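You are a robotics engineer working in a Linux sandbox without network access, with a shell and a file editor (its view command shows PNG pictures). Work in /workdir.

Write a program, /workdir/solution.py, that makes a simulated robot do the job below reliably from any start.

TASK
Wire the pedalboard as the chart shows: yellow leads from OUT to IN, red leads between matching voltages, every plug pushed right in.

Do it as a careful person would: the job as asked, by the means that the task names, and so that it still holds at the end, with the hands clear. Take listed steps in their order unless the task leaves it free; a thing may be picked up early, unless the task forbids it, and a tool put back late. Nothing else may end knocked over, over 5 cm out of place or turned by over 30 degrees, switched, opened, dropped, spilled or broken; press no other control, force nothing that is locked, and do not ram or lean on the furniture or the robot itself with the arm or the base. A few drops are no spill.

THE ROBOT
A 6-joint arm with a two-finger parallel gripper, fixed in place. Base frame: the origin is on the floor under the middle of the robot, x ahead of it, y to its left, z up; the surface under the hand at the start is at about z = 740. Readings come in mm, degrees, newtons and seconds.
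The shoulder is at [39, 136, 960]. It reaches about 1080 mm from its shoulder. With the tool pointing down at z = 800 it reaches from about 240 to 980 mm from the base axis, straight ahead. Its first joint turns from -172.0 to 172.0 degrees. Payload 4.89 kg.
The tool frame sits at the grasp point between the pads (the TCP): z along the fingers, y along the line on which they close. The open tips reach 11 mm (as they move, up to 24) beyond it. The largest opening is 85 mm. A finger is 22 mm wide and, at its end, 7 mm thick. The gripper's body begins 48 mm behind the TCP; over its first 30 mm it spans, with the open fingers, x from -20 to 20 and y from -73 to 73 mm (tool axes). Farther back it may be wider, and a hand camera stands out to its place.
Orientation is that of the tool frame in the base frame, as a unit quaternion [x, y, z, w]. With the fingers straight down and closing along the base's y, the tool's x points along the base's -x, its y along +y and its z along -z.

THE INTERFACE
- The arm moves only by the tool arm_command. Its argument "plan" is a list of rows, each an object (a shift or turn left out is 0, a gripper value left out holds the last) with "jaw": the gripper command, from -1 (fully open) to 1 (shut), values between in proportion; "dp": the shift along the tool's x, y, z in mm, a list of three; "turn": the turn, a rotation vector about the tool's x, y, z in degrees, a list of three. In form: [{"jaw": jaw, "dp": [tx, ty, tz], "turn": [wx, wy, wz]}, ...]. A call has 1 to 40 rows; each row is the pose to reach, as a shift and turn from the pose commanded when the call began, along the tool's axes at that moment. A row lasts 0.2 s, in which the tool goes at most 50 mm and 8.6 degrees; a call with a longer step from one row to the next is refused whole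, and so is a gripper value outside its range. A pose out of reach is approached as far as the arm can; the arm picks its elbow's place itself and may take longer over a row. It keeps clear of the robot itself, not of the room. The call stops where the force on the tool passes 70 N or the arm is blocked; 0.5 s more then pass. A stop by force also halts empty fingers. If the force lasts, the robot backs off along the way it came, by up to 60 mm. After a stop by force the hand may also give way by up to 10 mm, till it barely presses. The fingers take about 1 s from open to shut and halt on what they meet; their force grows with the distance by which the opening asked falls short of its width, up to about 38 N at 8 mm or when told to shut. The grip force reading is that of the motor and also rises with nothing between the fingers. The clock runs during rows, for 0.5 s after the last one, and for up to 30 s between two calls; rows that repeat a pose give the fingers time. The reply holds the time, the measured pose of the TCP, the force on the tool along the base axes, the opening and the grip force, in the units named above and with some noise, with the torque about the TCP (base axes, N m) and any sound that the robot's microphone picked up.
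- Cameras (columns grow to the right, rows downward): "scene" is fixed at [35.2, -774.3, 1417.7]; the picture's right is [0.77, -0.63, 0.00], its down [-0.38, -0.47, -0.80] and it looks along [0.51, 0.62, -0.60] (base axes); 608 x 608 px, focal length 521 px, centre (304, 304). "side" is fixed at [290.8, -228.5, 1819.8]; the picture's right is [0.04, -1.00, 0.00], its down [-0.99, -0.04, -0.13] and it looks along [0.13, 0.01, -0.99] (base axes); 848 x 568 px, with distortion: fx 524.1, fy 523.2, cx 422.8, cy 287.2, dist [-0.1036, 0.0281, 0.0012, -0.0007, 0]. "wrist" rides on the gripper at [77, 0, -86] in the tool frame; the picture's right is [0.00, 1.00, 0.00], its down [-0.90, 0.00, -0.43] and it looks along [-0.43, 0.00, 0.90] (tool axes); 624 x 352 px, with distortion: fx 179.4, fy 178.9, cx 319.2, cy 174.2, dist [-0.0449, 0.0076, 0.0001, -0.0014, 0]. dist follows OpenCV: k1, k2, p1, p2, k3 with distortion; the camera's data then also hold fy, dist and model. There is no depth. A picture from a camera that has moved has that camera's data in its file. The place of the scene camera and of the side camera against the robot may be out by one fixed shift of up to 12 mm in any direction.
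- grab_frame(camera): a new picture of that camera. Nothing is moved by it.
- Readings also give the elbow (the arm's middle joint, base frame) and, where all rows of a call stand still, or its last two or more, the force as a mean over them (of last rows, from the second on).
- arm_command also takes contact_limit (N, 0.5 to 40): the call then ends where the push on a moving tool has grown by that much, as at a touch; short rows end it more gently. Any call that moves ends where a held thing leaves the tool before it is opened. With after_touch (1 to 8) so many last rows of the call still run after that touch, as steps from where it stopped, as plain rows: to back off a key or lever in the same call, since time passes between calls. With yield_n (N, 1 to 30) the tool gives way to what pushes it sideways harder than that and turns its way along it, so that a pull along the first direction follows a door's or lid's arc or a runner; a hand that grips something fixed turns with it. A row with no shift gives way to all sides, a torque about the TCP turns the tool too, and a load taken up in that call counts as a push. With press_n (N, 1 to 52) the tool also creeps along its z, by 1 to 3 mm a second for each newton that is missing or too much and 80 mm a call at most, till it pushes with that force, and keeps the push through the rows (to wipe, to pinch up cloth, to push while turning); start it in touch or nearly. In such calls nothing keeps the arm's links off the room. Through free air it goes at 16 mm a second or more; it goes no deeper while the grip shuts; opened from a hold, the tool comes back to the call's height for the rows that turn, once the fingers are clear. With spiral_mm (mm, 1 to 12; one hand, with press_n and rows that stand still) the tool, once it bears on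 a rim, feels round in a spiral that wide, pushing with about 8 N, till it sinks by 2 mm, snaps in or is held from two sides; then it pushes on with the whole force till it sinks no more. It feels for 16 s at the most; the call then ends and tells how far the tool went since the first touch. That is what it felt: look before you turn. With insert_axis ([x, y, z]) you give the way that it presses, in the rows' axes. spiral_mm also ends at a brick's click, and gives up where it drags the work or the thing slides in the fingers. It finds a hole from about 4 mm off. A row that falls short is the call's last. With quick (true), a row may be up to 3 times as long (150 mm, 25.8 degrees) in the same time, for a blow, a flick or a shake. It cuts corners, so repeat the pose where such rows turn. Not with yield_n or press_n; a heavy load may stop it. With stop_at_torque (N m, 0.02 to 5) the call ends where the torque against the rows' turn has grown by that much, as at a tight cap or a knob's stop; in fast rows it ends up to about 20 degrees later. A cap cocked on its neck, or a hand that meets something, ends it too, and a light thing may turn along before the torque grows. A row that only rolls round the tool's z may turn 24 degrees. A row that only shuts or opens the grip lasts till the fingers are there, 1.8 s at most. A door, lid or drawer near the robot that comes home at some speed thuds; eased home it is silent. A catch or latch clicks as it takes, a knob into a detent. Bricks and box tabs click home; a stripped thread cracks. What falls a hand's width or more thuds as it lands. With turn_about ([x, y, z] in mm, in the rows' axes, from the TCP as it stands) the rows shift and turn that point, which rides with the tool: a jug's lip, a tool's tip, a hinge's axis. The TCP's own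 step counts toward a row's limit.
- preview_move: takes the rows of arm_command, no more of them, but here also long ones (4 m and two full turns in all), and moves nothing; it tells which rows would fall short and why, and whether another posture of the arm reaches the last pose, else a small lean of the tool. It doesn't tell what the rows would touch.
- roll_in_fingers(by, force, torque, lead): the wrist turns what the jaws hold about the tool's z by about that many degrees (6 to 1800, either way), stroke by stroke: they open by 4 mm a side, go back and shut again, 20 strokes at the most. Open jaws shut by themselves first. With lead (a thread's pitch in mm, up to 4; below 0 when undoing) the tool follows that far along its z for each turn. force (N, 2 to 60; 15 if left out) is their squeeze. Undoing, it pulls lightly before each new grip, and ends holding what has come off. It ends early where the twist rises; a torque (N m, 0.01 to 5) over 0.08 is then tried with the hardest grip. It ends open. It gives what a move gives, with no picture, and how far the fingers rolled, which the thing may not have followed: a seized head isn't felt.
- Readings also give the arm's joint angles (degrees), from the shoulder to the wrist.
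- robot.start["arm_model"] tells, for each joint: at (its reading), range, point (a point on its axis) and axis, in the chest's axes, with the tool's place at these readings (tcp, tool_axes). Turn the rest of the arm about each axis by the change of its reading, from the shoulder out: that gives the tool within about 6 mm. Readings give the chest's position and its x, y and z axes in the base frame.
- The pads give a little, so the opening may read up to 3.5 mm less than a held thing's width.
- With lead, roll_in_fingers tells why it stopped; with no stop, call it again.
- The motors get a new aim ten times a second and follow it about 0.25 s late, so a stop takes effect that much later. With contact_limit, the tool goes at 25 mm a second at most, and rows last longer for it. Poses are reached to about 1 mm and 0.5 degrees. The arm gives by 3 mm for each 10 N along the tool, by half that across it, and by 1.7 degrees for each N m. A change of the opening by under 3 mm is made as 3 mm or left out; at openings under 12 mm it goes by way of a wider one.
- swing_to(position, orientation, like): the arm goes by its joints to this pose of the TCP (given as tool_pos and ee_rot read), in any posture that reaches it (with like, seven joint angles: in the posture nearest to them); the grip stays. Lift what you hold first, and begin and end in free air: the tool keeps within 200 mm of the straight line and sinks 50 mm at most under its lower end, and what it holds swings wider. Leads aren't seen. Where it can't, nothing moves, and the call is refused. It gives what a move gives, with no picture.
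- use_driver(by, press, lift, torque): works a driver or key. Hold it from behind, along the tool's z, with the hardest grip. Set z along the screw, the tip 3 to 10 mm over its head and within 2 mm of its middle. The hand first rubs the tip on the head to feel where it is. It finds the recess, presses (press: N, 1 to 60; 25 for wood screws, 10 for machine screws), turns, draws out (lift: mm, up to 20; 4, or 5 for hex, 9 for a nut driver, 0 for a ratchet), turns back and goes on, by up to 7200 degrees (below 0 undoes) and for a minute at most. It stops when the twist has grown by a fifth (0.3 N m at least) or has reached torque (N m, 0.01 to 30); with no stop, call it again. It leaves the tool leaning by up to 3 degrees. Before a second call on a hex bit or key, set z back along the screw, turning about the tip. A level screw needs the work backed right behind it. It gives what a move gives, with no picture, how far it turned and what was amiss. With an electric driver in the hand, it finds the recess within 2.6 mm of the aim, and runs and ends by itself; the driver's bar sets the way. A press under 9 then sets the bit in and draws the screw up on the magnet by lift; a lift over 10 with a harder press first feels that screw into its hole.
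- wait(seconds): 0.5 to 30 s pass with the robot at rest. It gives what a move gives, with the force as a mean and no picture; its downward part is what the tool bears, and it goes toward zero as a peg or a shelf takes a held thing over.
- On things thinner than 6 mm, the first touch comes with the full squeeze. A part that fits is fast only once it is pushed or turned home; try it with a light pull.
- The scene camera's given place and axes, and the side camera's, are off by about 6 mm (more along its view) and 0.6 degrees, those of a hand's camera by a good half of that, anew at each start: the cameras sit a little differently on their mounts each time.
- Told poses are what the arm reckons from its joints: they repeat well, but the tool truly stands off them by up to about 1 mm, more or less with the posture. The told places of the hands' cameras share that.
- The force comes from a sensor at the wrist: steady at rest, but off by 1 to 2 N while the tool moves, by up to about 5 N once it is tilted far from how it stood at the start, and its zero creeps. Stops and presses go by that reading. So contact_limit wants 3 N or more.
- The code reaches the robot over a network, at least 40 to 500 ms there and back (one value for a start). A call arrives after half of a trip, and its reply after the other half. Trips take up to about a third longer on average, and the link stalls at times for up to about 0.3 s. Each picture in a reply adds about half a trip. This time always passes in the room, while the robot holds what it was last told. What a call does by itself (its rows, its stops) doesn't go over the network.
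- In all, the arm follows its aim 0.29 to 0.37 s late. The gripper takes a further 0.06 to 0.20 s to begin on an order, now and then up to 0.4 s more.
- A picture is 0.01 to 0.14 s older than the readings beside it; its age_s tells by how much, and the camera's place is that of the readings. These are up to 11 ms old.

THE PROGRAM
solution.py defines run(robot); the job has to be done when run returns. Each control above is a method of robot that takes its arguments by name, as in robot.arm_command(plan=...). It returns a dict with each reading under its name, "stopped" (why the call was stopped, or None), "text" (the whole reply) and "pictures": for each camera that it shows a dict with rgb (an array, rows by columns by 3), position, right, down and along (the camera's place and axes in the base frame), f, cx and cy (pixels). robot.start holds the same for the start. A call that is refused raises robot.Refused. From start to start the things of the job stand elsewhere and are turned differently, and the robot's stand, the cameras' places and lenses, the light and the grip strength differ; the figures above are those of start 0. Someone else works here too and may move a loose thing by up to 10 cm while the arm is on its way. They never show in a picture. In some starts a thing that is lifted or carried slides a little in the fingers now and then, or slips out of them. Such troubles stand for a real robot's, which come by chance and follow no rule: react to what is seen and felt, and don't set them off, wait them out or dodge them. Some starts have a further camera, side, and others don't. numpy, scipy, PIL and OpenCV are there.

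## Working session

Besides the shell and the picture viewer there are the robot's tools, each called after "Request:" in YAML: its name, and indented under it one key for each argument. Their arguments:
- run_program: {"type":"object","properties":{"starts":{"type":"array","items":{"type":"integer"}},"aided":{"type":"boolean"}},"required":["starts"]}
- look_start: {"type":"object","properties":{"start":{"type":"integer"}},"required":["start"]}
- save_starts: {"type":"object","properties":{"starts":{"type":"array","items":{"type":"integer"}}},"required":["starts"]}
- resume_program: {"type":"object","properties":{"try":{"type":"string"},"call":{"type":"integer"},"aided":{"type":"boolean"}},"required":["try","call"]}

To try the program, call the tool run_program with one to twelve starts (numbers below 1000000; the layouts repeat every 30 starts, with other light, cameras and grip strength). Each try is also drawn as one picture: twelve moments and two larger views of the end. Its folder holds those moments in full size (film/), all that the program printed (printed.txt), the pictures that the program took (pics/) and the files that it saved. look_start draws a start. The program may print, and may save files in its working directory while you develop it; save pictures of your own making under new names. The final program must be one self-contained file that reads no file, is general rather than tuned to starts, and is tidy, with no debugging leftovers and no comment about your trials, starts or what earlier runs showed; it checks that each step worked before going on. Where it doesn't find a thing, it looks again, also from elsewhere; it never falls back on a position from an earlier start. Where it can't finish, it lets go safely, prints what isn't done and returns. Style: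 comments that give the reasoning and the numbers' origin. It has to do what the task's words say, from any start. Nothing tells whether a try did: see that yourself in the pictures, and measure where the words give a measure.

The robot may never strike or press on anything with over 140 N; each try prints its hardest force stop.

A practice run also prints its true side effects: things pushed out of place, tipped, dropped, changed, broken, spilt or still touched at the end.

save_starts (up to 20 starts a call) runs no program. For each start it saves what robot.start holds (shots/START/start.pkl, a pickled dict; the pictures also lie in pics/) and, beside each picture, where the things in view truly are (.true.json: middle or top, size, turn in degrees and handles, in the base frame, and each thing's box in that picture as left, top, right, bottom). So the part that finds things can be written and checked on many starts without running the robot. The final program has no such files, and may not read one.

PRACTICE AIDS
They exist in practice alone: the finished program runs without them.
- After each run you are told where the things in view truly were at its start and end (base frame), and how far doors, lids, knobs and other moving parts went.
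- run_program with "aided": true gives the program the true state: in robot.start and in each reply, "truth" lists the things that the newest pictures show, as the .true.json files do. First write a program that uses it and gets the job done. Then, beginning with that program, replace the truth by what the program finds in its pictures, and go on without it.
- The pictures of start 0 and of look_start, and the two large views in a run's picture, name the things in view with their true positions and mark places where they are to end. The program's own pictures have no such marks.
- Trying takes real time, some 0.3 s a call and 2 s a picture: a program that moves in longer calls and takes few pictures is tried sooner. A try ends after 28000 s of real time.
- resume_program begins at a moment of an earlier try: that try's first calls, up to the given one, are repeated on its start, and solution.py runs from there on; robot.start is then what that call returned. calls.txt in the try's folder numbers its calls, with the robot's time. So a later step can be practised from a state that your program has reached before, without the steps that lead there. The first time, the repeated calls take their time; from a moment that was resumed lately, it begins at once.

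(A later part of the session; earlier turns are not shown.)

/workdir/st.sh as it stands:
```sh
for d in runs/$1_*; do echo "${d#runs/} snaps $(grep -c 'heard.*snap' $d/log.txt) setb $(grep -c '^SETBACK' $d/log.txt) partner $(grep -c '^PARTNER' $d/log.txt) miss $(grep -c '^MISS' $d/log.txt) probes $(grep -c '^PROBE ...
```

Request:
run_program:
  starts: [1401,1404,1406,1409,1412,1415,1417,1419,1422,1423,1426,1428]

```text
start 1401: the program ran to its end; ended at 1062 s after 430 calls; force stops 0; side effects: none; picture: runs/062_start1401/film.png
truly, at the start (base frame, mm): yellow patch lead middle [538.0, -431.0, 744.0]; yellow patch plug middle [482.0, -369.0, 747.0], turned 47.0 degrees; yellow patch plug middle [520.0, -350.0, 747.0], turned -170.0 degrees; yellow patch lead middle [632.0, -438.0, 744.0]; yellow patch plug middle [581.0, -373.0, 747.0], turned 43.0 degrees; yellow patch plug middle [620.0, -356.0, 747.0], turned -174.0 degrees; yellow patch lead middle [721.0, -440.0, 744.0]; yellow patch plug middle [703.0, -359.0, 747.0], turned 18.0 degrees; yellow patch plug middle [745.0, -360.0, 747.0], turned 161.0 degrees; red power lead middle [444.0, 370.0, 742.0]; red power plug middle [442.0, 274.0, 746.0], turned 23.0 degrees; red power plug middle [483.0, 282.0, 746.0], turned 178.0 degrees; red power lead middle [540.0, 352.0, 742.0]; red power plug middle [520.0, 258.0, 746.0], turned 13.0 degrees; red power plug middle [562.0, 258.0, 746.0], turned 167.0 degrees; red power lead middle [615.0, 364.0, 742.0]
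truly, at the end (base frame, mm): yellow patch lead middle [601.0, 54.0, 891.0]; yellow patch plug middle [593.0, 32.0, 811.0], turned 0.0 degrees; yellow patch plug middle [600.0, 76.0, 811.0], turned -3.0 degrees; yellow patch lead middle [583.0, -49.0, 890.0]; yellow patch plug middle [577.0, -73.0, 811.0], turned 0.0 degrees; yellow patch plug middle [584.0, -27.0, 811.0], turned -3.0 degrees; yellow patch lead middle [564.0, -153.0, 882.0]; yellow patch plug middle [561.0, -176.0, 811.0], turned 0.0 degrees; yellow patch plug middle [568.0, -132.0, 811.0], turned -4.0 degrees; red power lead middle [597.0, -134.0, 879.0]; red power plug middle [556.0, -206.0, 819.0], turned 161.0 degrees; red power plug middle [643.0, -151.0, 819.0], turned -104.0 degrees; red power lead middle [596.0, 8.0, 849.0]; red power plug middle [652.0, -91.0, 819.0], turned -110.0 degrees; red power plug middle [605.0, 106.0, 819.0], turned -25.0 degrees; red power lead middle [647.0, 27.0, 833.0]
All seven leads are plugged in.

start 1404: the program ran to its end; ended at 1127 s after 468 calls; force stops 0; side effects: none; picture: runs/062_start1404/film.png
truly, at the start (base frame, mm): yellow patch lead middle [493.0, -460.0, 744.0]; yellow patch plug middle [444.0, -393.0, 747.0], turned 42.0 degrees; yellow patch plug middle [483.0, -377.0, 747.0], turned -175.0 degrees; yellow patch lead middle [592.0, -486.0, 744.0]; yellow patch plug middle [569.0, -407.0, 747.0], turned 22.0 degrees; yellow patch plug middle [611.0, -405.0, 747.0], turned 165.0 degrees; yellow patch lead middle [700.0, -472.0, 744.0]; yellow patch plug middle [684.0, -390.0, 747.0], turned 17.0 degrees; yellow patch plug middle [726.0, -392.0, 747.0], turned 160.0 degrees; red power lead middle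 [502.0, 290.0, 744.0]; red power plug middle [442.0, 215.0, 746.0], turned 153.0 degrees; red power plug middle [479.0, 197.0, 746.0], turned 162.0 degrees; red power lead middle [483.0, 202.0, 742.0]; red power plug middle [450.0, 111.0, 746.0], turned 4.0 degrees; red power plug middle [492.0, 106.0, 746.0], turned 15.0 degrees; red power lead middle [581.0, 310.0, 742.0]
truly, at the end (base frame, mm): yellow patch lead middle [614.0, 4.0, 850.0]; yellow patch plug middle [637.0, -18.0, 811.0], turned -3.0 degrees; yellow patch plug middle [635.0, 27.0, 811.0], turned -7.0 degrees; yellow patch lead middle [642.0, -100.0, 890.0]; yellow patch plug middle [641.0, -124.0, 811.0], turned 13.0 degrees; yellow patch plug middle [639.0, -78.0, 811.0], turned 9.0 degrees; yellow patch lead middle [642.0, -204.0, 885.0]; yellow patch plug middle [645.0, -229.0, 811.0], turned 13.0 degrees; yellow patch plug middle [643.0, -184.0, 811.0], turned 9.0 degrees; red power lead middle [694.0, -28.0, 869.0]; red power plug middle [718.0, -128.0, 819.0], turned -127.0 degrees; red power plug middle [634.0, 56.0, 819.0], turned 178.0 degrees; red power lead middle [673.0, -181.0, 877.0]; red power plug middle [646.0, -259.0, 819.0], turned 146.0 degrees; red power plug middle [721.0, -188.0, 819.0], turned -90.0 degrees; red power lead middle [695.0, -7.0, 858.0]
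All seven leads are plugged in.

start 1406: the program ran to its end; ended at 1179 s after 538 calls; force stops 0; side effects: none; picture: runs/062_start1406/film.png
truly, at the start (base frame, mm): yellow patch lead middle [696.0, -433.0, 744.0]; yellow patch plug middle [646.0, -368.0, 747.0], turned 43.0 degrees; yellow patch plug middle [684.0, -351.0, 747.0], turned -174.0 degrees; yellow patch lead middle [753.0, -420.0, 744.0]; yellow patch plug middle [732.0, -340.0, 747.0], turned 21.0 degrees; yellow patch plug middle [774.0, -340.0, 747.0], turned 163.0 degrees; yellow patch lead middle [820.0, -424.0, 744.0]; yellow patch plug middle [806.0, -343.0, 747.0], turned 15.0 degrees; yellow patch plug middle [848.0, -346.0, 747.0], turned 158.0 degrees; red power lead middle [581.0, 314.0, 742.0]; red power plug middle [574.0, 217.0, 746.0], turned 20.0 degrees; red power plug middle [615.0, 223.0, 746.0], turned 175.0 degrees; red power lead middle [729.0, 319.0, 742.0]; red power plug middle [682.0, 236.0, 746.0], turned 120.0 degrees; red power plug middle [720.0, 222.0, 746.0], turned -3.0 degrees; red power lead middle [817.0, 362.0, 742.0]
truly, at the end (base frame, mm): yellow patch lead middle [731.0, -53.0, 873.0]; yellow patch plug middle [722.0, -79.0, 811.0], turned 12.0 degrees; yellow patch plug middle [716.0, -33.0, 811.0], turned 16.0 degrees; yellow patch lead middle [708.0, 50.0, 891.0]; yellow patch plug middle [707.0, 26.0, 811.0], turned 17.0 degrees; yellow patch plug middle [701.0, 71.0, 811.0], turned 15.0 degrees; yellow patch lead middle [734.0, -159.0, 886.0]; yellow patch plug middle [736.0, -183.0, 811.0], turned 4.0 degrees; yellow patch plug middle [730.0, -138.0, 811.0], turned -4.0 degrees; red power lead middle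 [765.0, 23.0, 869.0]; red power plug middle [799.0, -75.0, 819.0], turned -118.0 degrees; red power plug middle [697.0, 101.0, 819.0], turned -165.0 degrees; red power lead middle [768.0, 37.0, 837.0]; red power plug middle [712.0, -3.0, 820.0], turned 133.0 degrees; red power plug middle [791.0, -15.0, 819.0], turned -83.0 degrees; red power lead middle [787.0, -53.0, 839.0]
Setback with the lead between DRIVE IN and FUZZ OUT: the plug sits askew in the fingers.
All seven leads are plugged in.

start 1409: the program ran to its end; ended at 1239 s after 491 calls; force stops 0; side effects: none; picture: runs/062_start1409/film.png
truly, at the start (base frame, mm): yellow patch lead middle [638.0, -394.0, 744.0]; yellow patch plug middle [600.0, -321.0, 747.0], turned 32.0 degrees; yellow patch plug middle [641.0, -311.0, 747.0], turned 176.0 degrees; yellow patch lead middle [719.0, -380.0, 744.0]; yellow patch plug middle [697.0, -300.0, 747.0], turned 21.0 degrees; yellow patch plug middle [739.0, -300.0, 747.0], turned 164.0 degrees; yellow patch lead middle [809.0, -363.0, 744.0]; yellow patch plug middle [780.0, -285.0, 747.0], turned 26.0 degrees; yellow patch plug middle [822.0, -281.0, 747.0], turned 169.0 degrees; red power lead middle [494.0, 215.0, 742.0]; red power plug middle [529.0, 125.0, 746.0], turned -146.0 degrees; red power plug middle [563.0, 148.0, 746.0], turned -146.0 degrees; red power lead middle [680.0, 413.0, 742.0]; red power plug middle [632.0, 330.0, 746.0], turned -6.0 degrees; red power plug middle [672.0, 317.0, 746.0], turned 149.0 degrees; red power lead middle [729.0, 370.0, 742.0]
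truly, at the end (base frame, mm): yellow patch lead middle [712.0, 104.0, 873.0]; yellow patch plug middle [720.0, 90.0, 811.0], turned 10.0 degrees; yellow patch plug middle [720.0, 135.0, 811.0], turned 7.0 degrees; yellow patch lead middle [722.0, 9.0, 890.0]; yellow patch plug middle [720.0, -16.0, 811.0], turned 9.0 degrees; yellow patch plug middle [720.0, 30.0, 811.0], turned 5.0 degrees; yellow patch lead middle [724.0, -99.0, 890.0]; yellow patch plug middle [720.0, -121.0, 811.0], turned 10.0 degrees; yellow patch plug middle [720.0, -76.0, 811.0], turned 6.0 degrees; red power lead middle [750.0, -68.0, 850.0]; red power plug middle [720.0, -151.0, 819.0], turned -170.0 degrees; red power plug middle [797.0, -82.0, 819.0], turned -108.0 degrees; red power lead middle [776.0, 96.0, 835.0]; red power plug middle [720.0, 60.0, 819.0], turned 152.0 degrees; red power plug middle [797.0, 38.0, 819.0], turned -93.0 degrees; red power lead middle [776.0, 80.0, 865.0]
All seven leads are plugged in.

start 1412: the program ran to its end; ended at 1395 s after 571 calls; force stops 0; side effects: none; picture: runs/062_start1412/film.png
truly, at the start (base frame, mm): yellow patch lead middle [574.0, -564.0, 744.0]; yellow patch plug middle [578.0, -481.0, 747.0], turned 2.0 degrees; yellow patch plug middle [618.0, -494.0, 747.0], turned 145.0 degrees; yellow patch lead middle [693.0, -537.0, 744.0]; yellow patch plug middle [663.0, -459.0, 747.0], turned 27.0 degrees; yellow patch plug middle [705.0, -454.0, 747.0], turned 170.0 degrees; yellow patch lead middle [811.0, -560.0, 744.0]; yellow patch plug middle [761.0, -494.0, 747.0], turned 42.0 degrees; yellow patch plug middle [800.0, -478.0, 747.0], turned -175.0 degrees; red power lead middle [562.0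, 164.0, 742.0]; red power plug middle [529.0, 73.0, 746.0], turned 5.0 degrees; red power plug middle [571.0, 68.0, 746.0], turned 159.0 degrees; red power lead middle [676.0, 233.0, 744.0]; red power plug middle [622.0, 154.0, 746.0], turned 152.0 degrees; red power plug middle [656.0, 138.0, 746.0], turned 158.0 degrees; red power lead middle [721.0, 205.0, 742.0]
truly, at the end (base frame, mm): yellow patch lead middle [745.0, -51.0, 891.0]; yellow patch plug middle [742.0, -73.0, 811.0], turned -4.0 degrees; yellow patch plug middle [740.0, -28.0, 811.0], turned -8.0 degrees; yellow patch lead middle [747.0, -153.0, 885.0]; yellow patch plug middle [746.0, -179.0, 811.0], turned -1.0 degrees; yellow patch plug middle [744.0, -133.0, 811.0], turned -7.0 degrees; yellow patch lead middle [750.0, -260.0, 886.0]; yellow patch plug middle [750.0, -284.0, 811.0], turned -3.0 degrees; yellow patch plug middle [748.0, -239.0, 811.0], turned -6.0 degrees; red power lead middle [784.0, -237.0, 884.0]; red power plug middle [751.0, -313.0, 819.0], turned -179.0 degrees; red power plug middle [826.0, -243.0, 820.0], turned -93.0 degrees; red power lead middle [801.0, -63.0, 866.0]; red power plug middle [743.0, -103.0, 819.0], turned 141.0 degrees; red power plug middle [821.0, -123.0, 819.0], turned -93.0 degrees; red power lead middle [772.0, -104.0, 856.0]
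Setback with the lead between TREMOLO IN and DRIVE OUT: the hanging plug did not drop into TREMOLO IN.
All seven leads are plugged in.

start 1415: the program ran to its end; ended at 1175 s after 521 calls; force stops 0; side effects: none; picture: runs/062_start1415/film.png
truly, at the start (base frame, mm): yellow patch lead middle [620.0, -406.0, 744.0]; yellow patch plug middle [576.0, -335.0, 747.0], turned 37.0 degrees; yellow patch plug middle [616.0, -323.0, 747.0], turned -180.0 degrees; yellow patch lead middle [674.0, -384.0, 744.0]; yellow patch plug middle [665.0, -302.0, 747.0], turned 11.0 degrees; yellow patch plug middle [707.0, -308.0, 747.0], turned 154.0 degrees; yellow patch lead middle [803.0, -422.0, 744.0]; yellow patch plug middle [766.0, -347.0, 747.0], turned 31.0 degrees; yellow patch plug middle [808.0, -339.0, 747.0], turned 174.0 degrees; red power lead middle [584.0, 359.0, 742.0]; red power plug middle [551.0, 268.0, 746.0], turned 5.0 degrees; red power plug middle [593.0, 263.0, 746.0], turned 159.0 degrees; red power lead middle [650.0, 381.0, 742.0]; red power plug middle [635.0, 286.0, 746.0], turned 15.0 degrees; red power plug middle [677.0, 288.0, 746.0], turned 170.0 degrees; red power lead middle [878.0, 286.0, 744.0]
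truly, at the end (base frame, mm): yellow patch lead middle [681.0, 97.0, 891.0]; yellow patch plug middle [675.0, 75.0, 811.0], turned -2.0 degrees; yellow patch plug middle [681.0, 119.0, 811.0], turned -3.0 degrees; yellow patch lead middle [668.0, -8.0, 891.0]; yellow patch plug middle [661.0, -31.0, 811.0], turned 0.0 degrees; yellow patch plug middle [667.0, 15.0, 811.0], turned -2.0 degrees; yellow patch lead middle [653.0, -114.0, 891.0]; yellow patch plug middle [646.0, -135.0, 811.0], turned -15.0 degrees; yellow patch plug middle [652.0, -90.0, 811.0], turned -18.0 degrees; red power lead middle [677.0, 50.0, 853.0]; red power plug middle [736.0, -48.0, 819.0], turned -117.0 degrees; red power plug middle [685.0, 149.0, 819.0], turned -23.0 degrees; red power lead middle [743.0, 67.0, 863.0]; red power plug middle [671.0, 45.0, 819.0], turned 135.0 degrees; red power plug middle [744.0, 11.0, 820.0], turned -100.0 degrees; red power lead middle [682.0, -87.0, 855.0]
All seven leads are plugged in.

start 1417: the program ran to its end; ended at 1254 s after 517 calls; force stops 0; side effects: none; picture: runs/062_start1417/film.png
truly, at the start (base frame, mm): yellow patch lead middle [484.0, -527.0, 747.0]; yellow patch plug middle [524.0, -461.0, 750.0], turned -59.0 degrees; yellow patch plug middle [549.0, -489.0, 747.0], turned -63.0 degrees; yellow patch lead middle [630.0, -535.0, 744.0]; yellow patch plug middle [628.0, -453.0, 747.0], turned -7.0 degrees; yellow patch plug middle [665.0, -459.0, 747.0], turned 158.0 degrees; yellow patch lead middle [751.0, -537.0, 744.0]; yellow patch plug middle [723.0, -459.0, 747.0], turned 25.0 degrees; yellow patch plug middle [765.0, -455.0, 747.0], turned 168.0 degrees; red power lead middle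 [485.0, 212.0, 742.0]; red power plug middle [486.0, 115.0, 746.0], turned 25.0 degrees; red power plug middle [526.0, 125.0, 746.0], turned 179.0 degrees; red power lead middle [598.0, 248.0, 742.0]; red power plug middle [565.0, 157.0, 746.0], turned 5.0 degrees; red power plug middle [606.0, 152.0, 746.0], turned 159.0 degrees; red power lead middle [663.0, 197.0, 742.0]
truly, at the end (base frame, mm): yellow patch lead middle [612.0, -162.0, 891.0]; yellow patch plug middle [615.0, -141.0, 811.0], turned 179.0 degrees; yellow patch plug middle [615.0, -187.0, 811.0], turned -179.0 degrees; yellow patch lead middle [617.0, -58.0, 887.0]; yellow patch plug middle [614.0, -81.0, 811.0], turned 9.0 degrees; yellow patch plug middle [614.0, -36.0, 811.0], turned 5.0 degrees; yellow patch lead middle [619.0, -267.0, 891.0]; yellow patch plug middle [617.0, -292.0, 811.0], turned 7.0 degrees; yellow patch plug middle [616.0, -247.0, 811.0], turned 8.0 degrees; red power lead middle [644.0, -240.0, 855.0]; red power plug middle [617.0, -322.0, 819.0], turned 173.0 degrees; red power plug middle [694.0, -253.0, 820.0], turned -98.0 degrees; red power lead middle [667.0, -92.0, 879.0]; red power plug middle [693.0, -193.0, 819.0], turned -126.0 degrees; red power plug middle [613.0, -6.0, 819.0], turned -173.0 degrees; red power lead middle [649.0, -84.0, 895.0]
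Setback with the lead between TREMOLO IN and DRIVE OUT: the lead's other plug is not in sight.
All seven leads are plugged in.

start 1419: the program ran to its end; ended at 1112 s after 503 calls; force stops 0; side effects: none; picture: runs/062_start1419/film.png
truly, at the start (base frame, mm): yellow patch lead middle [422.0, -536.0, 744.0]; yellow patch plug middle [439.0, -455.0, 747.0], turned -6.0 degrees; yellow patch plug middle [477.0, -473.0, 747.0], turned 137.0 degrees; yellow patch lead middle [600.0, -528.0, 744.0]; yellow patch plug middle [591.0, -445.0, 747.0], turned 12.0 degrees; yellow patch plug middle [633.0, -451.0, 747.0], turned 155.0 degrees; yellow patch lead middle [705.0, -516.0, 744.0]; yellow patch plug middle [696.0, -434.0, 747.0], turned 12.0 degrees; yellow patch plug middle [737.0, -440.0, 747.0], turned 155.0 degrees; red power lead middle [421.0, 162.0, 742.0]; red power plug middle [427.0, 66.0, 746.0], turned 28.0 degrees; red power plug middle [467.0, 78.0, 746.0], turned -177.0 degrees; red power lead middle [570.0, 229.0, 743.0]; red power plug middle [517.0, 146.0, 746.0], turned 159.0 degrees; red power plug middle [556.0, 135.0, 746.0], turned 159.0 degrees; red power lead middle [620.0, 225.0, 743.0]
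truly, at the end (base frame, mm): yellow patch lead middle [636.0, -41.0, 891.0]; yellow patch plug middle [632.0, -62.0, 811.0], turned -7.0 degrees; yellow patch plug middle [633.0, -17.0, 811.0], turned -11.0 degrees; yellow patch lead middle [632.0, -143.0, 890.0]; yellow patch plug middle [630.0, -168.0, 811.0], turned 11.0 degrees; yellow patch plug middle [631.0, -122.0, 811.0], turned 6.0 degrees; yellow patch lead middle [632.0, -249.0, 891.0]; yellow patch plug middle [628.0, -273.0, 811.0], turned 14.0 degrees; yellow patch plug middle [629.0, -228.0, 811.0], turned 8.0 degrees; red power lead middle [657.0, -224.0, 848.0]; red power plug middle [627.0, -303.0, 820.0], turned 166.0 degrees; red power plug middle [706.0, -236.0, 820.0], turned -101.0 degrees; red power lead middle [684.0, -75.0, 877.0]; red power plug middle [707.0, -176.0, 819.0], turned -131.0 degrees; red power plug middle [633.0, 13.0, 819.0], turned -171.0 degrees; red power lead middle [690.0, -60.0, 835.0]
All seven leads are plugged in.

start 1422: the program ran to its end; ended at 1083 s after 477 calls; force stops 0; side effects: none; picture: runs/062_start1422/film.png
truly, at the start (base frame, mm): yellow patch lead middle [537.0, -463.0, 744.0]; yellow patch plug middle [507.0, -386.0, 747.0], turned 26.0 degrees; yellow patch plug middle [549.0, -381.0, 747.0], turned 169.0 degrees; yellow patch lead middle [661.0, -593.0, 744.0]; yellow patch plug middle [618.0, -522.0, 747.0], turned 36.0 degrees; yellow patch plug middle [659.0, -510.0, 747.0], turned 179.0 degrees; yellow patch lead middle [763.0, -575.0, 744.0]; yellow patch plug middle [772.0, -492.0, 747.0], turned -1.0 degrees; yellow patch plug middle [811.0, -508.0, 747.0], turned 142.0 degrees; red power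 lead middle [508.0, 100.0, 742.0]; red power plug middle [500.0, 4.0, 746.0], turned 20.0 degrees; red power plug middle [541.0, 10.0, 746.0], turned 168.0 degrees; red power lead middle [605.0, 161.0, 745.0]; red power plug middle [555.0, 82.0, 746.0], turned 163.0 degrees; red power plug middle [596.0, 63.0, 746.0], turned 165.0 degrees; red power lead middle [632.0, 156.0, 743.0]
truly, at the end (base frame, mm): yellow patch lead middle [713.0, -99.0, 891.0]; yellow patch plug middle [705.0, -123.0, 811.0], turned 14.0 degrees; yellow patch plug middle [705.0, -78.0, 811.0], turned 7.0 degrees; yellow patch lead middle [703.0, -308.0, 888.0]; yellow patch plug middle [702.0, -334.0, 811.0], turned 3.0 degrees; yellow patch plug middle [702.0, -289.0, 811.0], turned 5.0 degrees; yellow patch lead middle [707.0, -207.0, 891.0]; yellow patch plug middle [703.0, -229.0, 811.0], turned -6.0 degrees; yellow patch plug middle [704.0, -183.0, 811.0], turned -8.0 degrees; red power lead middle [732.0, -281.0, 855.0]; red power plug middle [701.0, -364.0, 819.0], turned 178.0 degrees; red power plug middle [779.0, -297.0, 819.0], turned -107.0 degrees; red power lead middle [763.0, -134.0, 866.0]; red power plug middle [780.0, -237.0, 819.0], turned -132.0 degrees; red power plug middle [705.0, -48.0, 820.0], turned -178.0 degrees; red power lead middle [741.0, -124.0, 888.0]
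All seven leads are plugged in.

start 1423: the program ran to its end; ended at 1132 s after 509 calls; force stops 0; side effects: none; picture: runs/062_start1423/film.png
truly, at the start (base frame, mm): yellow patch lead middle [585.0, -593.0, 745.0]; yellow patch plug middle [531.0, -530.0, 747.0], turned 28.0 degrees; yellow patch plug middle [566.0, -513.0, 747.0], turned 2.0 degrees; yellow patch lead middle [633.0, -584.0, 747.0]; yellow patch plug middle [636.0, -502.0, 747.0], turned -17.0 degrees; yellow patch plug middle [676.0, -512.0, 747.0], turned -26.0 degrees; yellow patch lead middle [735.0, -584.0, 744.0]; yellow patch plug middle [721.0, -502.0, 747.0], turned 15.0 degrees; yellow patch plug middle [763.0, -505.0, 747.0], turned 158.0 degrees; red power lead middle [503.0, 212.0, 742.0]; red power plug middle [467.0, 122.0, 746.0], turned 3.0 degrees; red power plug middle [509.0, 115.0, 746.0], turned 157.0 degrees; red power lead middle [566.0, 171.0, 742.0]; red power plug middle [567.0, 74.0, 746.0], turned 25.0 degrees; red power plug middle [608.0, 84.0, 746.0], turned 179.0 degrees; red power lead middle [665.0, 188.0, 742.0]
truly, at the end (base frame, mm): yellow patch lead middle [645.0, -188.0, 891.0]; yellow patch plug middle [647.0, -165.0, 811.0], turned 177.0 degrees; yellow patch plug middle [649.0, -211.0, 811.0], turned -175.0 degrees; yellow patch lead middle [656.0, -83.0, 888.0]; yellow patch plug middle [644.0, -105.0, 811.0], turned 23.0 degrees; yellow patch plug middle [641.0, -60.0, 811.0], turned 17.0 degrees; yellow patch lead middle [658.0, -292.0, 891.0]; yellow patch plug middle [655.0, -316.0, 811.0], turned 14.0 degrees; yellow patch plug middle [653.0, -271.0, 811.0], turned 9.0 degrees; red power lead middle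 [680.0, -264.0, 847.0]; red power plug middle [657.0, -346.0, 819.0], turned -176.0 degrees; red power plug middle [730.0, -273.0, 820.0], turned -96.0 degrees; red power lead middle [699.0, -113.0, 877.0]; red power plug middle [727.0, -213.0, 819.0], turned -119.0 degrees; red power plug middle [640.0, -30.0, 819.0], turned -177.0 degrees; red power lead middle [679.0, -101.0, 877.0]
Setback with the lead between TREMOLO IN and DRIVE OUT: the plug sits askew in the fingers.
All seven leads are plugged in.

start 1426: the program ran to its end; ended at 1300 s after 548 calls; force stops 1, the hardest at 70 N; side effects: none; picture: runs/062_start1426/film.png
truly, at the start (base frame, mm): yellow patch lead middle [604.0, -448.0, 744.0]; yellow patch plug middle [553.0, -383.0, 747.0], turned 43.0 degrees; yellow patch plug middle [592.0, -366.0, 747.0], turned -174.0 degrees; yellow patch lead middle [711.0, -460.0, 744.0]; yellow patch plug middle [679.0, -383.0, 747.0], turned 29.0 degrees; yellow patch plug middle [720.0, -377.0, 747.0], turned 172.0 degrees; yellow patch lead middle [833.0, -449.0, 744.0]; yellow patch plug middle [776.0, -389.0, 747.0], turned 49.0 degrees; yellow patch plug middle [813.0, -368.0, 747.0], turned -168.0 degrees; red power lead middle [649.0, 385.0, 742.0]; red power plug middle [646.0, 288.0, 746.0], turned 17.0 degrees; red power plug middle [688.0, 297.0, 746.0], turned 175.0 degrees; red power lead middle [657.0, 301.0, 743.0]; red power plug middle [635.0, 210.0, 746.0], turned 1.0 degrees; red power plug middle [676.0, 205.0, 746.0], turned 168.0 degrees; red power lead middle [803.0, 220.0, 742.0]
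truly, at the end (base frame, mm): yellow patch lead middle [686.0, 45.0, 889.0]; yellow patch plug middle [672.0, 23.0, 811.0], turned -10.0 degrees; yellow patch plug middle [675.0, 67.0, 811.0], turned -16.0 degrees; yellow patch lead middle [670.0, -61.0, 891.0]; yellow patch plug middle [665.0, -83.0, 811.0], turned 1.0 degrees; yellow patch plug middle [668.0, -37.0, 811.0], turned 1.0 degrees; yellow patch lead middle [661.0, -165.0, 891.0]; yellow patch plug middle [657.0, -188.0, 811.0], turned 2.0 degrees; yellow patch plug middle [660.0, -143.0, 811.0], turned 1.0 degrees; red power lead middle [713.0, 7.0, 857.0]; red power plug middle [677.0, 97.0, 820.0], turned -166.0 degrees; red power plug middle [741.0, -95.0, 820.0], turned -67.0 degrees; red power lead middle [708.0, -8.0, 836.0]; red power plug middle [670.0, -7.0, 819.0], turned -87.0 degrees; red power plug middle [745.0, -36.0, 819.0], turned -103.0 degrees; red power lead middle [708.0, -143.0, 850.0]
Setback with the lead between ECHO DC and 12V: something is in the way.
Setback with the lead between 9V and FUZZ DC: there was no room to take the plug.
All seven leads are plugged in.

start 1428: the program ran to its end; ended at 1218 s after 520 calls; force stops 0; side effects: none; picture: runs/062_start1428/film.png
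truly, at the start (base frame, mm): yellow patch lead middle [556.0, -460.0, 744.0]; yellow patch plug middle [580.0, -381.0, 747.0], turned -23.0 degrees; yellow patch plug middle [616.0, -403.0, 747.0], turned 131.0 degrees; yellow patch lead middle [774.0, -485.0, 744.0]; yellow patch plug middle [720.0, -422.0, 747.0], turned 46.0 degrees; yellow patch plug middle [758.0, -403.0, 747.0], turned -171.0 degrees; yellow patch lead middle [887.0, -490.0, 744.0]; yellow patch plug middle [866.0, -410.0, 747.0], turned 20.0 degrees; yellow patch plug middle [908.0, -410.0, 747.0], turned 163.0 degrees; red power lead middle [619.0, 288.0, 742.0]; red power plug middle [572.0, 203.0, 746.0], turned -5.0 degrees; red power plug middle [612.0, 191.0, 746.0], turned 150.0 degrees; red power lead middle [708.0, 278.0, 742.0]; red power plug middle [670.0, 189.0, 746.0], turned 2.0 degrees; red power plug middle [712.0, 182.0, 746.0], turned 156.0 degrees; red power lead middle [785.0, 310.0, 742.0]
truly, at the end (base frame, mm): yellow patch lead middle [711.0, 7.0, 864.0]; yellow patch plug middle [731.0, -6.0, 811.0], turned -4.0 degrees; yellow patch plug middle [728.0, 39.0, 811.0], turned -7.0 degrees; yellow patch lead middle [739.0, -190.0, 883.0]; yellow patch plug middle [742.0, -217.0, 811.0], turned 13.0 degrees; yellow patch plug middle [739.0, -172.0, 811.0], turned 10.0 degrees; yellow patch lead middle [738.0, -90.0, 891.0]; yellow patch plug middle [736.0, -112.0, 811.0], turned -4.0 degrees; yellow patch plug middle [734.0, -66.0, 811.0], turned -7.0 degrees; red power lead middle [769.0, -168.0, 877.0]; red power plug middle [743.0, -247.0, 819.0], turned -178.0 degrees; red power plug middle [817.0, -175.0, 819.0], turned -90.0 degrees; red power lead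 middle [787.0, 7.0, 857.0]; red power plug middle [732.0, -36.0, 820.0], turned 130.0 degrees; red power plug middle [811.0, -55.0, 819.0], turned -90.0 degrees; red power lead middle [763.0, -38.0, 853.0]
All seven leads are plugged in.
```

```bash
cd /workdir; bash st.sh 062; ls runs/062_start1426 | grep -v "^k" ; grep -n -i "stop\|force" runs/062_start1426/calls.txt | head; grep -v "^   k\|RESYNC" runs/062_start1426/log.txt | grep -n -B14 -A10 "SETBACK" | cut -c1-220 | head -90
```

```text
062_start1401 snaps 14 setb 0 partner 0 miss 0 probes 11 press 4 put 0 leant 
062_start1404 snaps 14 setb 0 partner 0 miss 0 probes 11 press 4 put 0 leant 11
062_start1406 snaps 14 setb 1 partner 0 miss 1 probes 11 press 7 put 2 leant 
062_start1409 snaps 14 setb 0 partner 0 miss 0 probes 11 press 8 put 0 leant 
062_start1412 snaps 14 setb 1 partner 0 miss 0 probes 11 press 6 put 2 leant 
062_start1415 snaps 14 setb 0 partner 0 miss 0 probes 11 press 7 put 2 leant 
062_start1417 snaps 14 setb 1 partner 0 miss 5 probes 11 press 4 put 2 leant 
062_start1419 snaps 14 setb 0 partner 0 miss 0 probes 11 press 9 put 0 leant 
062_start1422 snaps 14 setb 0 partner 0 miss 0 probes 11 press 5 put 2 leant 
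062_start1423 snaps 14 setb 1 partner 0 miss 0 probes 11 press 6 put 2 leant 
062_start1426 snaps 14 setb 2 partner 0 miss 1 probes 11 press 8 put 1 leant 7
062_start1428 snaps 14 setb 0 partner 0 miss 0 probes 11 press 9 put 2 leant 
calls.txt
film
film.png
log.txt
pics
printed.txt
solution.py
486-   t786 (6.3/0.5) 11r {'contact_limit': 12.0} p [769.4, 146.2, 975.4] F [-0.7, 0.1, -0.2] w 23.6 e0.5/0.20 
487-   t788 (1.1/0.0) 7r  p [806.2, 180.3, 882.8] F [-0.2, 0.0, -0.5] w 23.6 e0.5/0.32 
488-SCAN red -277 65 ['(-347 -44 -59.5 az285 el0 q1.05)', '(-360 -1 -59.5 az288 el0 q1.04)']
489-   t791 (2.3/0.6) 4r  p [705.9, 249.3, 882.6] F [0.1, 0.1, -0.4] w 23.6 e0.7/0.41 
490-SCAN red -340 -40 ['(-347 -44 -59.5 az285 el0 q1.03)', '(-359 -1 -59.5 az289 el0 q1.02)']
491-   t794 (3.0/0.7) 7r  p [836.9, 208.2, 882.2] F [-0.4, 0.1, -1.0] w 23.6 e0.7/0.20 
492-SCAN red -340 130 ['(-360 -1 -59.5 az288 el0 q1.05)', '(-347 -43 -59.5 az285 el0 q1.04)', '(-206 160 -59.5 az294 el0 q0.98)']
493-   t799 (4.1/1.0) 12r  p [830.3, 137.4, 821.4] F [-1.0, 0.0, 0.1] w 23.6 e0.4/0.08 
494-FIT 2 (-205 160 -61.5 az290 el-4 q0.82)
495-   t806 (4.7/0.9) 25r  p [836.7, 145.9, 807.7] F [-0.6, -0.2, 0.0] w 23.6 e0.3/0.12 
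496-FIT 3 (-205 160 -61.6 az293 el-5 q0.87)
497-GRASP 10.0 [289.  49.  -0.] 36.0 True 
498-   t808 (1.6/0.2) 2r  p [836.3, 147.0, 778.3] F [-0.5, -0.2, -0.2] w 23.6 e0.2/0.20 
499-   t810 (1.5/0.0) 5r {'contact_limit': 8.0} p [837.1, 147.5, 775.9] F [-0.1, -0.5, 0.3] w 23.6 e0.0/0.00 ["stopped in row 4: the force on the tool changed by as much as was asked; the commanded pose now lies on the r
500:SETBACK ('ECHO DC', '12V') something is in the way
501-   t812 (2.0/0.1) 3r  p [837.1, 147.5, 775.9] F [-0.0, -0.3, 0.2] w 23.6 e0.0/0.16 
502-   t814 (2.8/0.6) 7r  p [662.0, 191.9, 962.5] F [0.2, -0.4, -0.4] w 23.6 e0.7/0.20 
503-   t819 (3.3/0.5) 15r  p [606.2, -201.4, 961.0] F [-0.1, 0.4, 0.0] w 23.6 e1.5/0.38 
504-BOARD AT [0.1 0.4 0. ] -0.1 6 [2.6 6.3 0. ]
505-   t824 (3.8/1.2) 9r  p [637.8, 1.9, 987.5] F [-0.2, -0.1, 0.2] w 23.6 e1.0/0.09 
506-   t830 (3.0/0.0) 3r {'contact_limit': 12.0} p [656.3, 124.0, 943.0] F [-0.3, -0.1, -0.2] w 23.6 e1.0/0.22 
507-   t832 (1.1/0.0) 5r  p [682.0, 286.9, 883.1] F [-0.7, 0.2, -0.1] w 23.6 e1.6/0.09 
508-SCAN red -304 39 ['(-360 -1 -59.5 az294 el0 q0.84)']
509-   t835 (2.7/0.8) 3r  p [603.9, 327.7, 883.5] F [0.0, -0.2, -0.4] w 23.6 e0.9/0.22 
510-SCAN red -340 -40 ['(-360 -1 -59.5 az289 el0 q1.01)', '(-347 -44 -59.5 az285 el0 q1.01)']
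--
588-   t985 (3.1/0.0) 2r  p [739.3, -115.0, 833.5] F [-1.5, -0.8, -0.3] w 20.9 e1.1/0.68 
589-   t986 (0.9/0.0) 3r  p [740.2, -104.2, 863.5] F [-1.3, -1.2, -1.2] w 20.9 e1.3/0.27 
590-STANDING 12V 0 -1.125 0.5 1.05 
591-   t990 (5.4/0.0) 3r {'contact_limit': 7.0} p [737.8, -137.9, 903.1] F [-1.6, -0.8, -0.8] w 20.9 e1.2/0.23 
592-   t1004 (7.0/0.6) 8r {'contact_limit': 12.0} p [785.6, 28.2, 1036.4] F [0.1, -0.5, -0.1] w 23.6 e1.1/0.34 
593-   t1006 (1.5/0.0) 10r  p [835.2, 194.1, 883.2] F [0.4, 0.0, -0.4] w 23.6 e0.8/0.31 
594-SCAN red -200 155 ['(-206 161 -59.5 az294 el0 q0.93)', '(-198 148 -59.5 az304 el0 q0.89)']
595-   t1012 (5.4/2.5) 7r  p [649.5, 346.5, 881.8] F [0.1, 0.0, -0.8] w 23.6 e1.2/0.42 
596-SCAN red -340 -40 ['(-209 158 -59.5 az294 el0 q0.53)']
597-   t1021 (9.0/3.8) 22r  p [855.8, 143.9, 828.1] F [-0.6, 0.2, -0.7] w 26.8 e0.6/0.43 
598-SLIDE (-206 161 -59.5 az294 el0 q0.93) ['(-206 161 -59.5 az294 el0 q0.98)', '(-197 146 -59.5 az294 el0 q0.86)'] [33.2 28.2  0. ]
599-   t1024 (2.2/0.1) 7r  p [856.3, 144.1, 778.0] F [-0.1, 0.1, -0.3] w 26.8 e0.7/0.46 
600-   t1029 (7.2/0.0) 19r {'press_n': 4.0} p [882.2, 109.6, 772.0] F [-0.6, 0.3, -0.3] w 26.8 e0.0/0.00 
601-   t1031 (1.8/0.0) 5r  p [881.4, 108.8, 817.7] F [-0.3, 0.2, -0.6] w 26.8 e0.4/0.16 
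602:SETBACK ('9V', 'FUZZ DC') there was no room to take the plug
603-   t1033 (1.6/0.1) 3r  p [881.6, 108.7, 818.2] F [0.0, 0.2, -0.6] w 26.8 e0.8/0.16 
604-   t1036 (1.8/0.5) 6r  p [745.8, 127.5, 962.3] F [-0.1, -0.3, -1.1] w 26.8 e0.9/0.24 
605-   t1040 (3.2/0.5) 14r  p [719.1, -247.4, 961.7] F [0.4, 0.3, -0.6] w 26.8 e0.6/0.29 
606-BOARD AT [0.6 0.  0. ] -0.05 5 [ 0.8 -4.   0. ]
607-   t1046 (4.5/1.0) 18r  p [861.8, 131.8, 895.1] F [-0.8, 0.1, -0.4] w 23.6 e0.6/0.11 
608-SCAN red -202 155 ['(-190 148 -59.5 az310 el0 q1.04)', '(-181 174 -59.5 az296 el0 q1.01)']
609-   t1052 (5.0/1.7) 15r  p [825.3, 110.7, 821.7] F [0.1, 0.3, -0.2] w 23.6 e0.2/0.22 
610-FIT 2 (-190 149 -60.4 az309 el-2 q1.03)
611-   t1057 (3.7/1.0) 10r  p [822.6, 116.8, 818.9] F [-0.4, -0.2, -0.4] w 23.6 e0.4/0.28 
612-   t1062 (2.8/0.0) 22r {'contact_limit': 12.0} p [816.7, 128.8, 812.7] F [-0.4, -0.1, -0.4] w 23.6 e0.5/0.39 
```

View /workdir/runs/062_start1426/film.png

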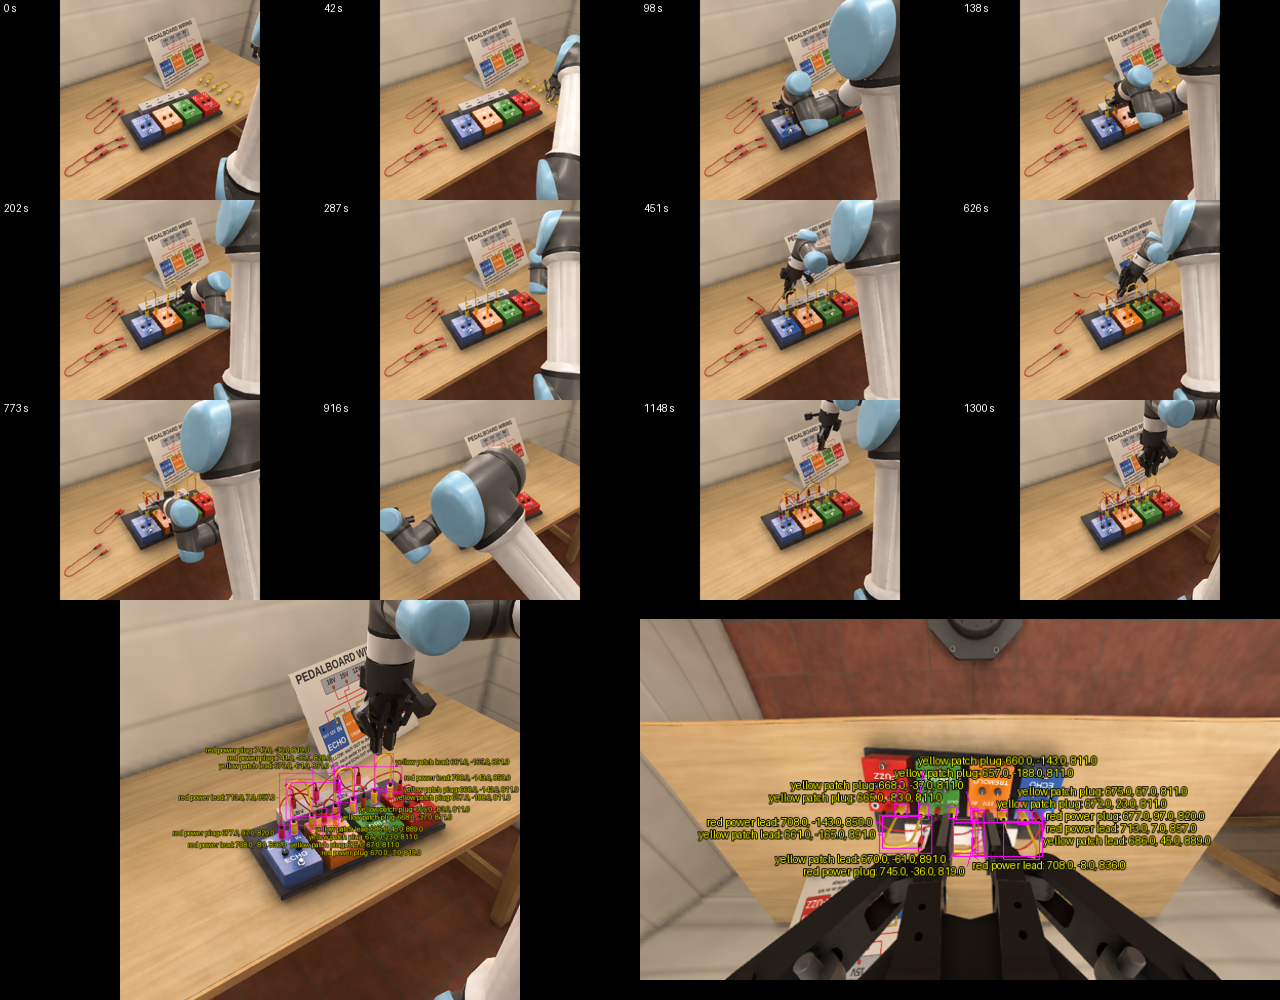

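```bash
cd /workdir && grep -n "stopped" runs/062_start1426/log.txt | cut -c1-330; n=$(grep -n "stopped" runs/062_start1426/log.txt | grep -v "as much as was asked" | head -1 | cut -d: -f1); sed -n "$((n-32)),$((n+14))p" runs/062_start1426/log.txt | cut -c1-200
```

```text
581:   t810 (1.5/0.0) 5r {'contact_limit': 8.0} p [837.1, 147.5, 775.9] F [-0.1, -0.5, 0.3] w 23.6 e0.0/0.00 ["stopped in row 4: the force on the tool changed by as much as was asked; the commanded pose now lies on the row's line, as far along as the tool got"]
644:   t898 (5.1/0.0) 3r  p [677.9, 97.5, 858.1] F [-4.8, -0.6, 39.1] w 7.6 e0.0/0.00 ['heard: snap', 'stopped in row 3: the force on the tool passed its limit at 70 N (the readings are from after the stop); the commanded pose is now the measured one']
LAY (-386 76 -59.5 az71 el0 q1.00)
   t868 (22.1/5.9) 28r  p [788.1, 363.9, 1041.6] F [-1.0, 0.0, -0.3] w 12.1 e0.8/0.18 
   t873 (11.3/0.0) 23r  p [660.0, 96.0, 848.1] F [-0.9, -0.2, -0.4] w 12.1 e0.8/0.18 
   k091 wrist
HOLD 0.375 
   t875 (5.0/0.0) 3r  p [661.4, 96.0, 843.4] F [-1.5, -1.6, 2.8] w 12.1 e1.6/0.21 
   t877 (2.7/0.0) 2r  p [661.3, 95.6, 841.6] F [-2.2, -0.7, 7.8] w 12.1 e3.2/0.42 
PROBE 0 0 1.8 [ 0.7 -0.5 -2.7] [-1.3 -0.4  8.2]
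   t878 (3.2/0.0) 3r  p [660.7, 95.9, 840.1] F [-1.2, -1.5, 13.6] w 12.1 e6.0/0.92 
PUSH 1.5 [-0.3 -1.3 14. ] False
   t880 (3.0/0.0) 3r  p [661.1, 95.5, 839.3] F [-1.5, -0.9, 16.9] w 12.1 e7.7/0.90 
PUSH 2.3 [-0.6 -0.7 17.3] False
   t881 (2.4/0.0) 2r  p [661.4, 95.5, 839.5] F [1.3, -1.8, 4.0] w 12.1 e2.1/0.45 
   k092 wrist
HOLD 0.125 
   t883 (5.6/0.0) 2r  p [661.4, 95.9, 839.4] F [-1.1, 0.7, -0.2] w 19.6 e1.9/0.45 
   t885 (2.2/0.0) 3r  p [672.0, 97.4, 863.1] F [-1.3, 0.1, -0.8] w 19.6 e2.4/0.24 
   k093 wrist
STANDING ECHO DC 0 -5.375 0.6 0.94 
   t888 (4.2/0.1) 6r  p [677.6, 98.5, 864.5] F [-0.9, 0.3, -0.8] w 19.6 e1.8/0.42 
   t889 (6.5/0.0) 2r  p [677.6, 98.4, 864.4] F [-0.8, 0.2, -0.6] w 7.2 e1.9/0.42 
PRESS 7.2 0.0
   t891 (5.8/0.0) 3r  p [677.6, 98.4, 864.4] F [-2.0, 0.3, 7.7] w 7.2 e2.7/0.45 
PUSH 0.0 [-1.2 -0.   8.5] False
   t892 (6.1/0.0) 3r  p [678.1, 98.2, 864.3] F [-2.1, -0.1, 16.1] w 7.2 e6.4/0.55 
PUSH 0.1 [-1.3 -0.4 16.9] False
   t894 (6.2/0.0) 3r  p [678.9, 98.2, 864.0] F [-1.9, -0.6, 23.5] w 7.2 e10.1/0.72 
PUSH 0.4 [-1.  -0.9 24.3] False
   t896 (6.3/0.0) 3r  p [679.9, 98.4, 863.5] F [-2.0, -0.9, 30.3] w 7.2 e13.7/1.03 
PUSH 0.9 [-1.1 -1.2 31.1] False
   t897 (5.9/0.0) 3r  p [679.2, 98.1, 859.9] F [-1.9, -0.8, 31.0] w 7.6 e14.0/1.03 
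PUSH 4.5 [-1.1 -1.1 31.8] False
   t898 (5.1/0.0) 3r  p [677.9, 97.5, 858.1] F [-4.8, -0.6, 39.1] w 7.6 e0.0/0.00 ['heard: snap', 'stopped in row 3: the force on the tool passed its limit at 70 N (the readings are from after the sto
   t900 (5.9/0.0) 3r  p [677.9, 97.6, 858.1] F [-5.2, -1.3, 0.3] w 7.6 e0.1/0.00 
RESYNC [0.  0.1 0. ]
FELT 0.5
   t902 (6.6/0.0) 2r  p [677.8, 97.6, 858.2] F [-1.1, -0.1, 0.0] w 20.3 e0.1/0.00 
   t904 (5.0/0.0) 5r  p [673.4, 97.7, 865.2] F [-0.7, -0.3, -0.7] w 20.3 e1.2/0.29 
   k094 wrist
STANDING ECHO DC 0 -1.125 1.5 0.84 
   t910 (6.9/0.1) 7r {'contact_limit': 7.0} p [709.2, 174.1, 930.6] F [-1.3, -0.5, -0.5] w 20.3 e1.3/0.18 
   t913 (1.7/0.4) 6r  p [797.0, 320.5, 896.3] F [-0.2, -0.1, -0.7] w 20.3 e1.6/0.26 
   k095 wrist
SCAN red -386 76 ['(-395 100 -59.5 az76 el0 q1.00)', '(-196 149 -59.5 az299 el0 q0.91)', '(-204 161 -59.5 az295 el0 q0.88)']
   t916 (3.2/0.8) 7r  p [783.9, 329.6, 821.2] F [-0.8, -0.1, -0.1] w 24.5 e0.4/0.37 
   k096 wrist
FIT 2 (-395 101 -60.4 az76 el0 q1.03)
```

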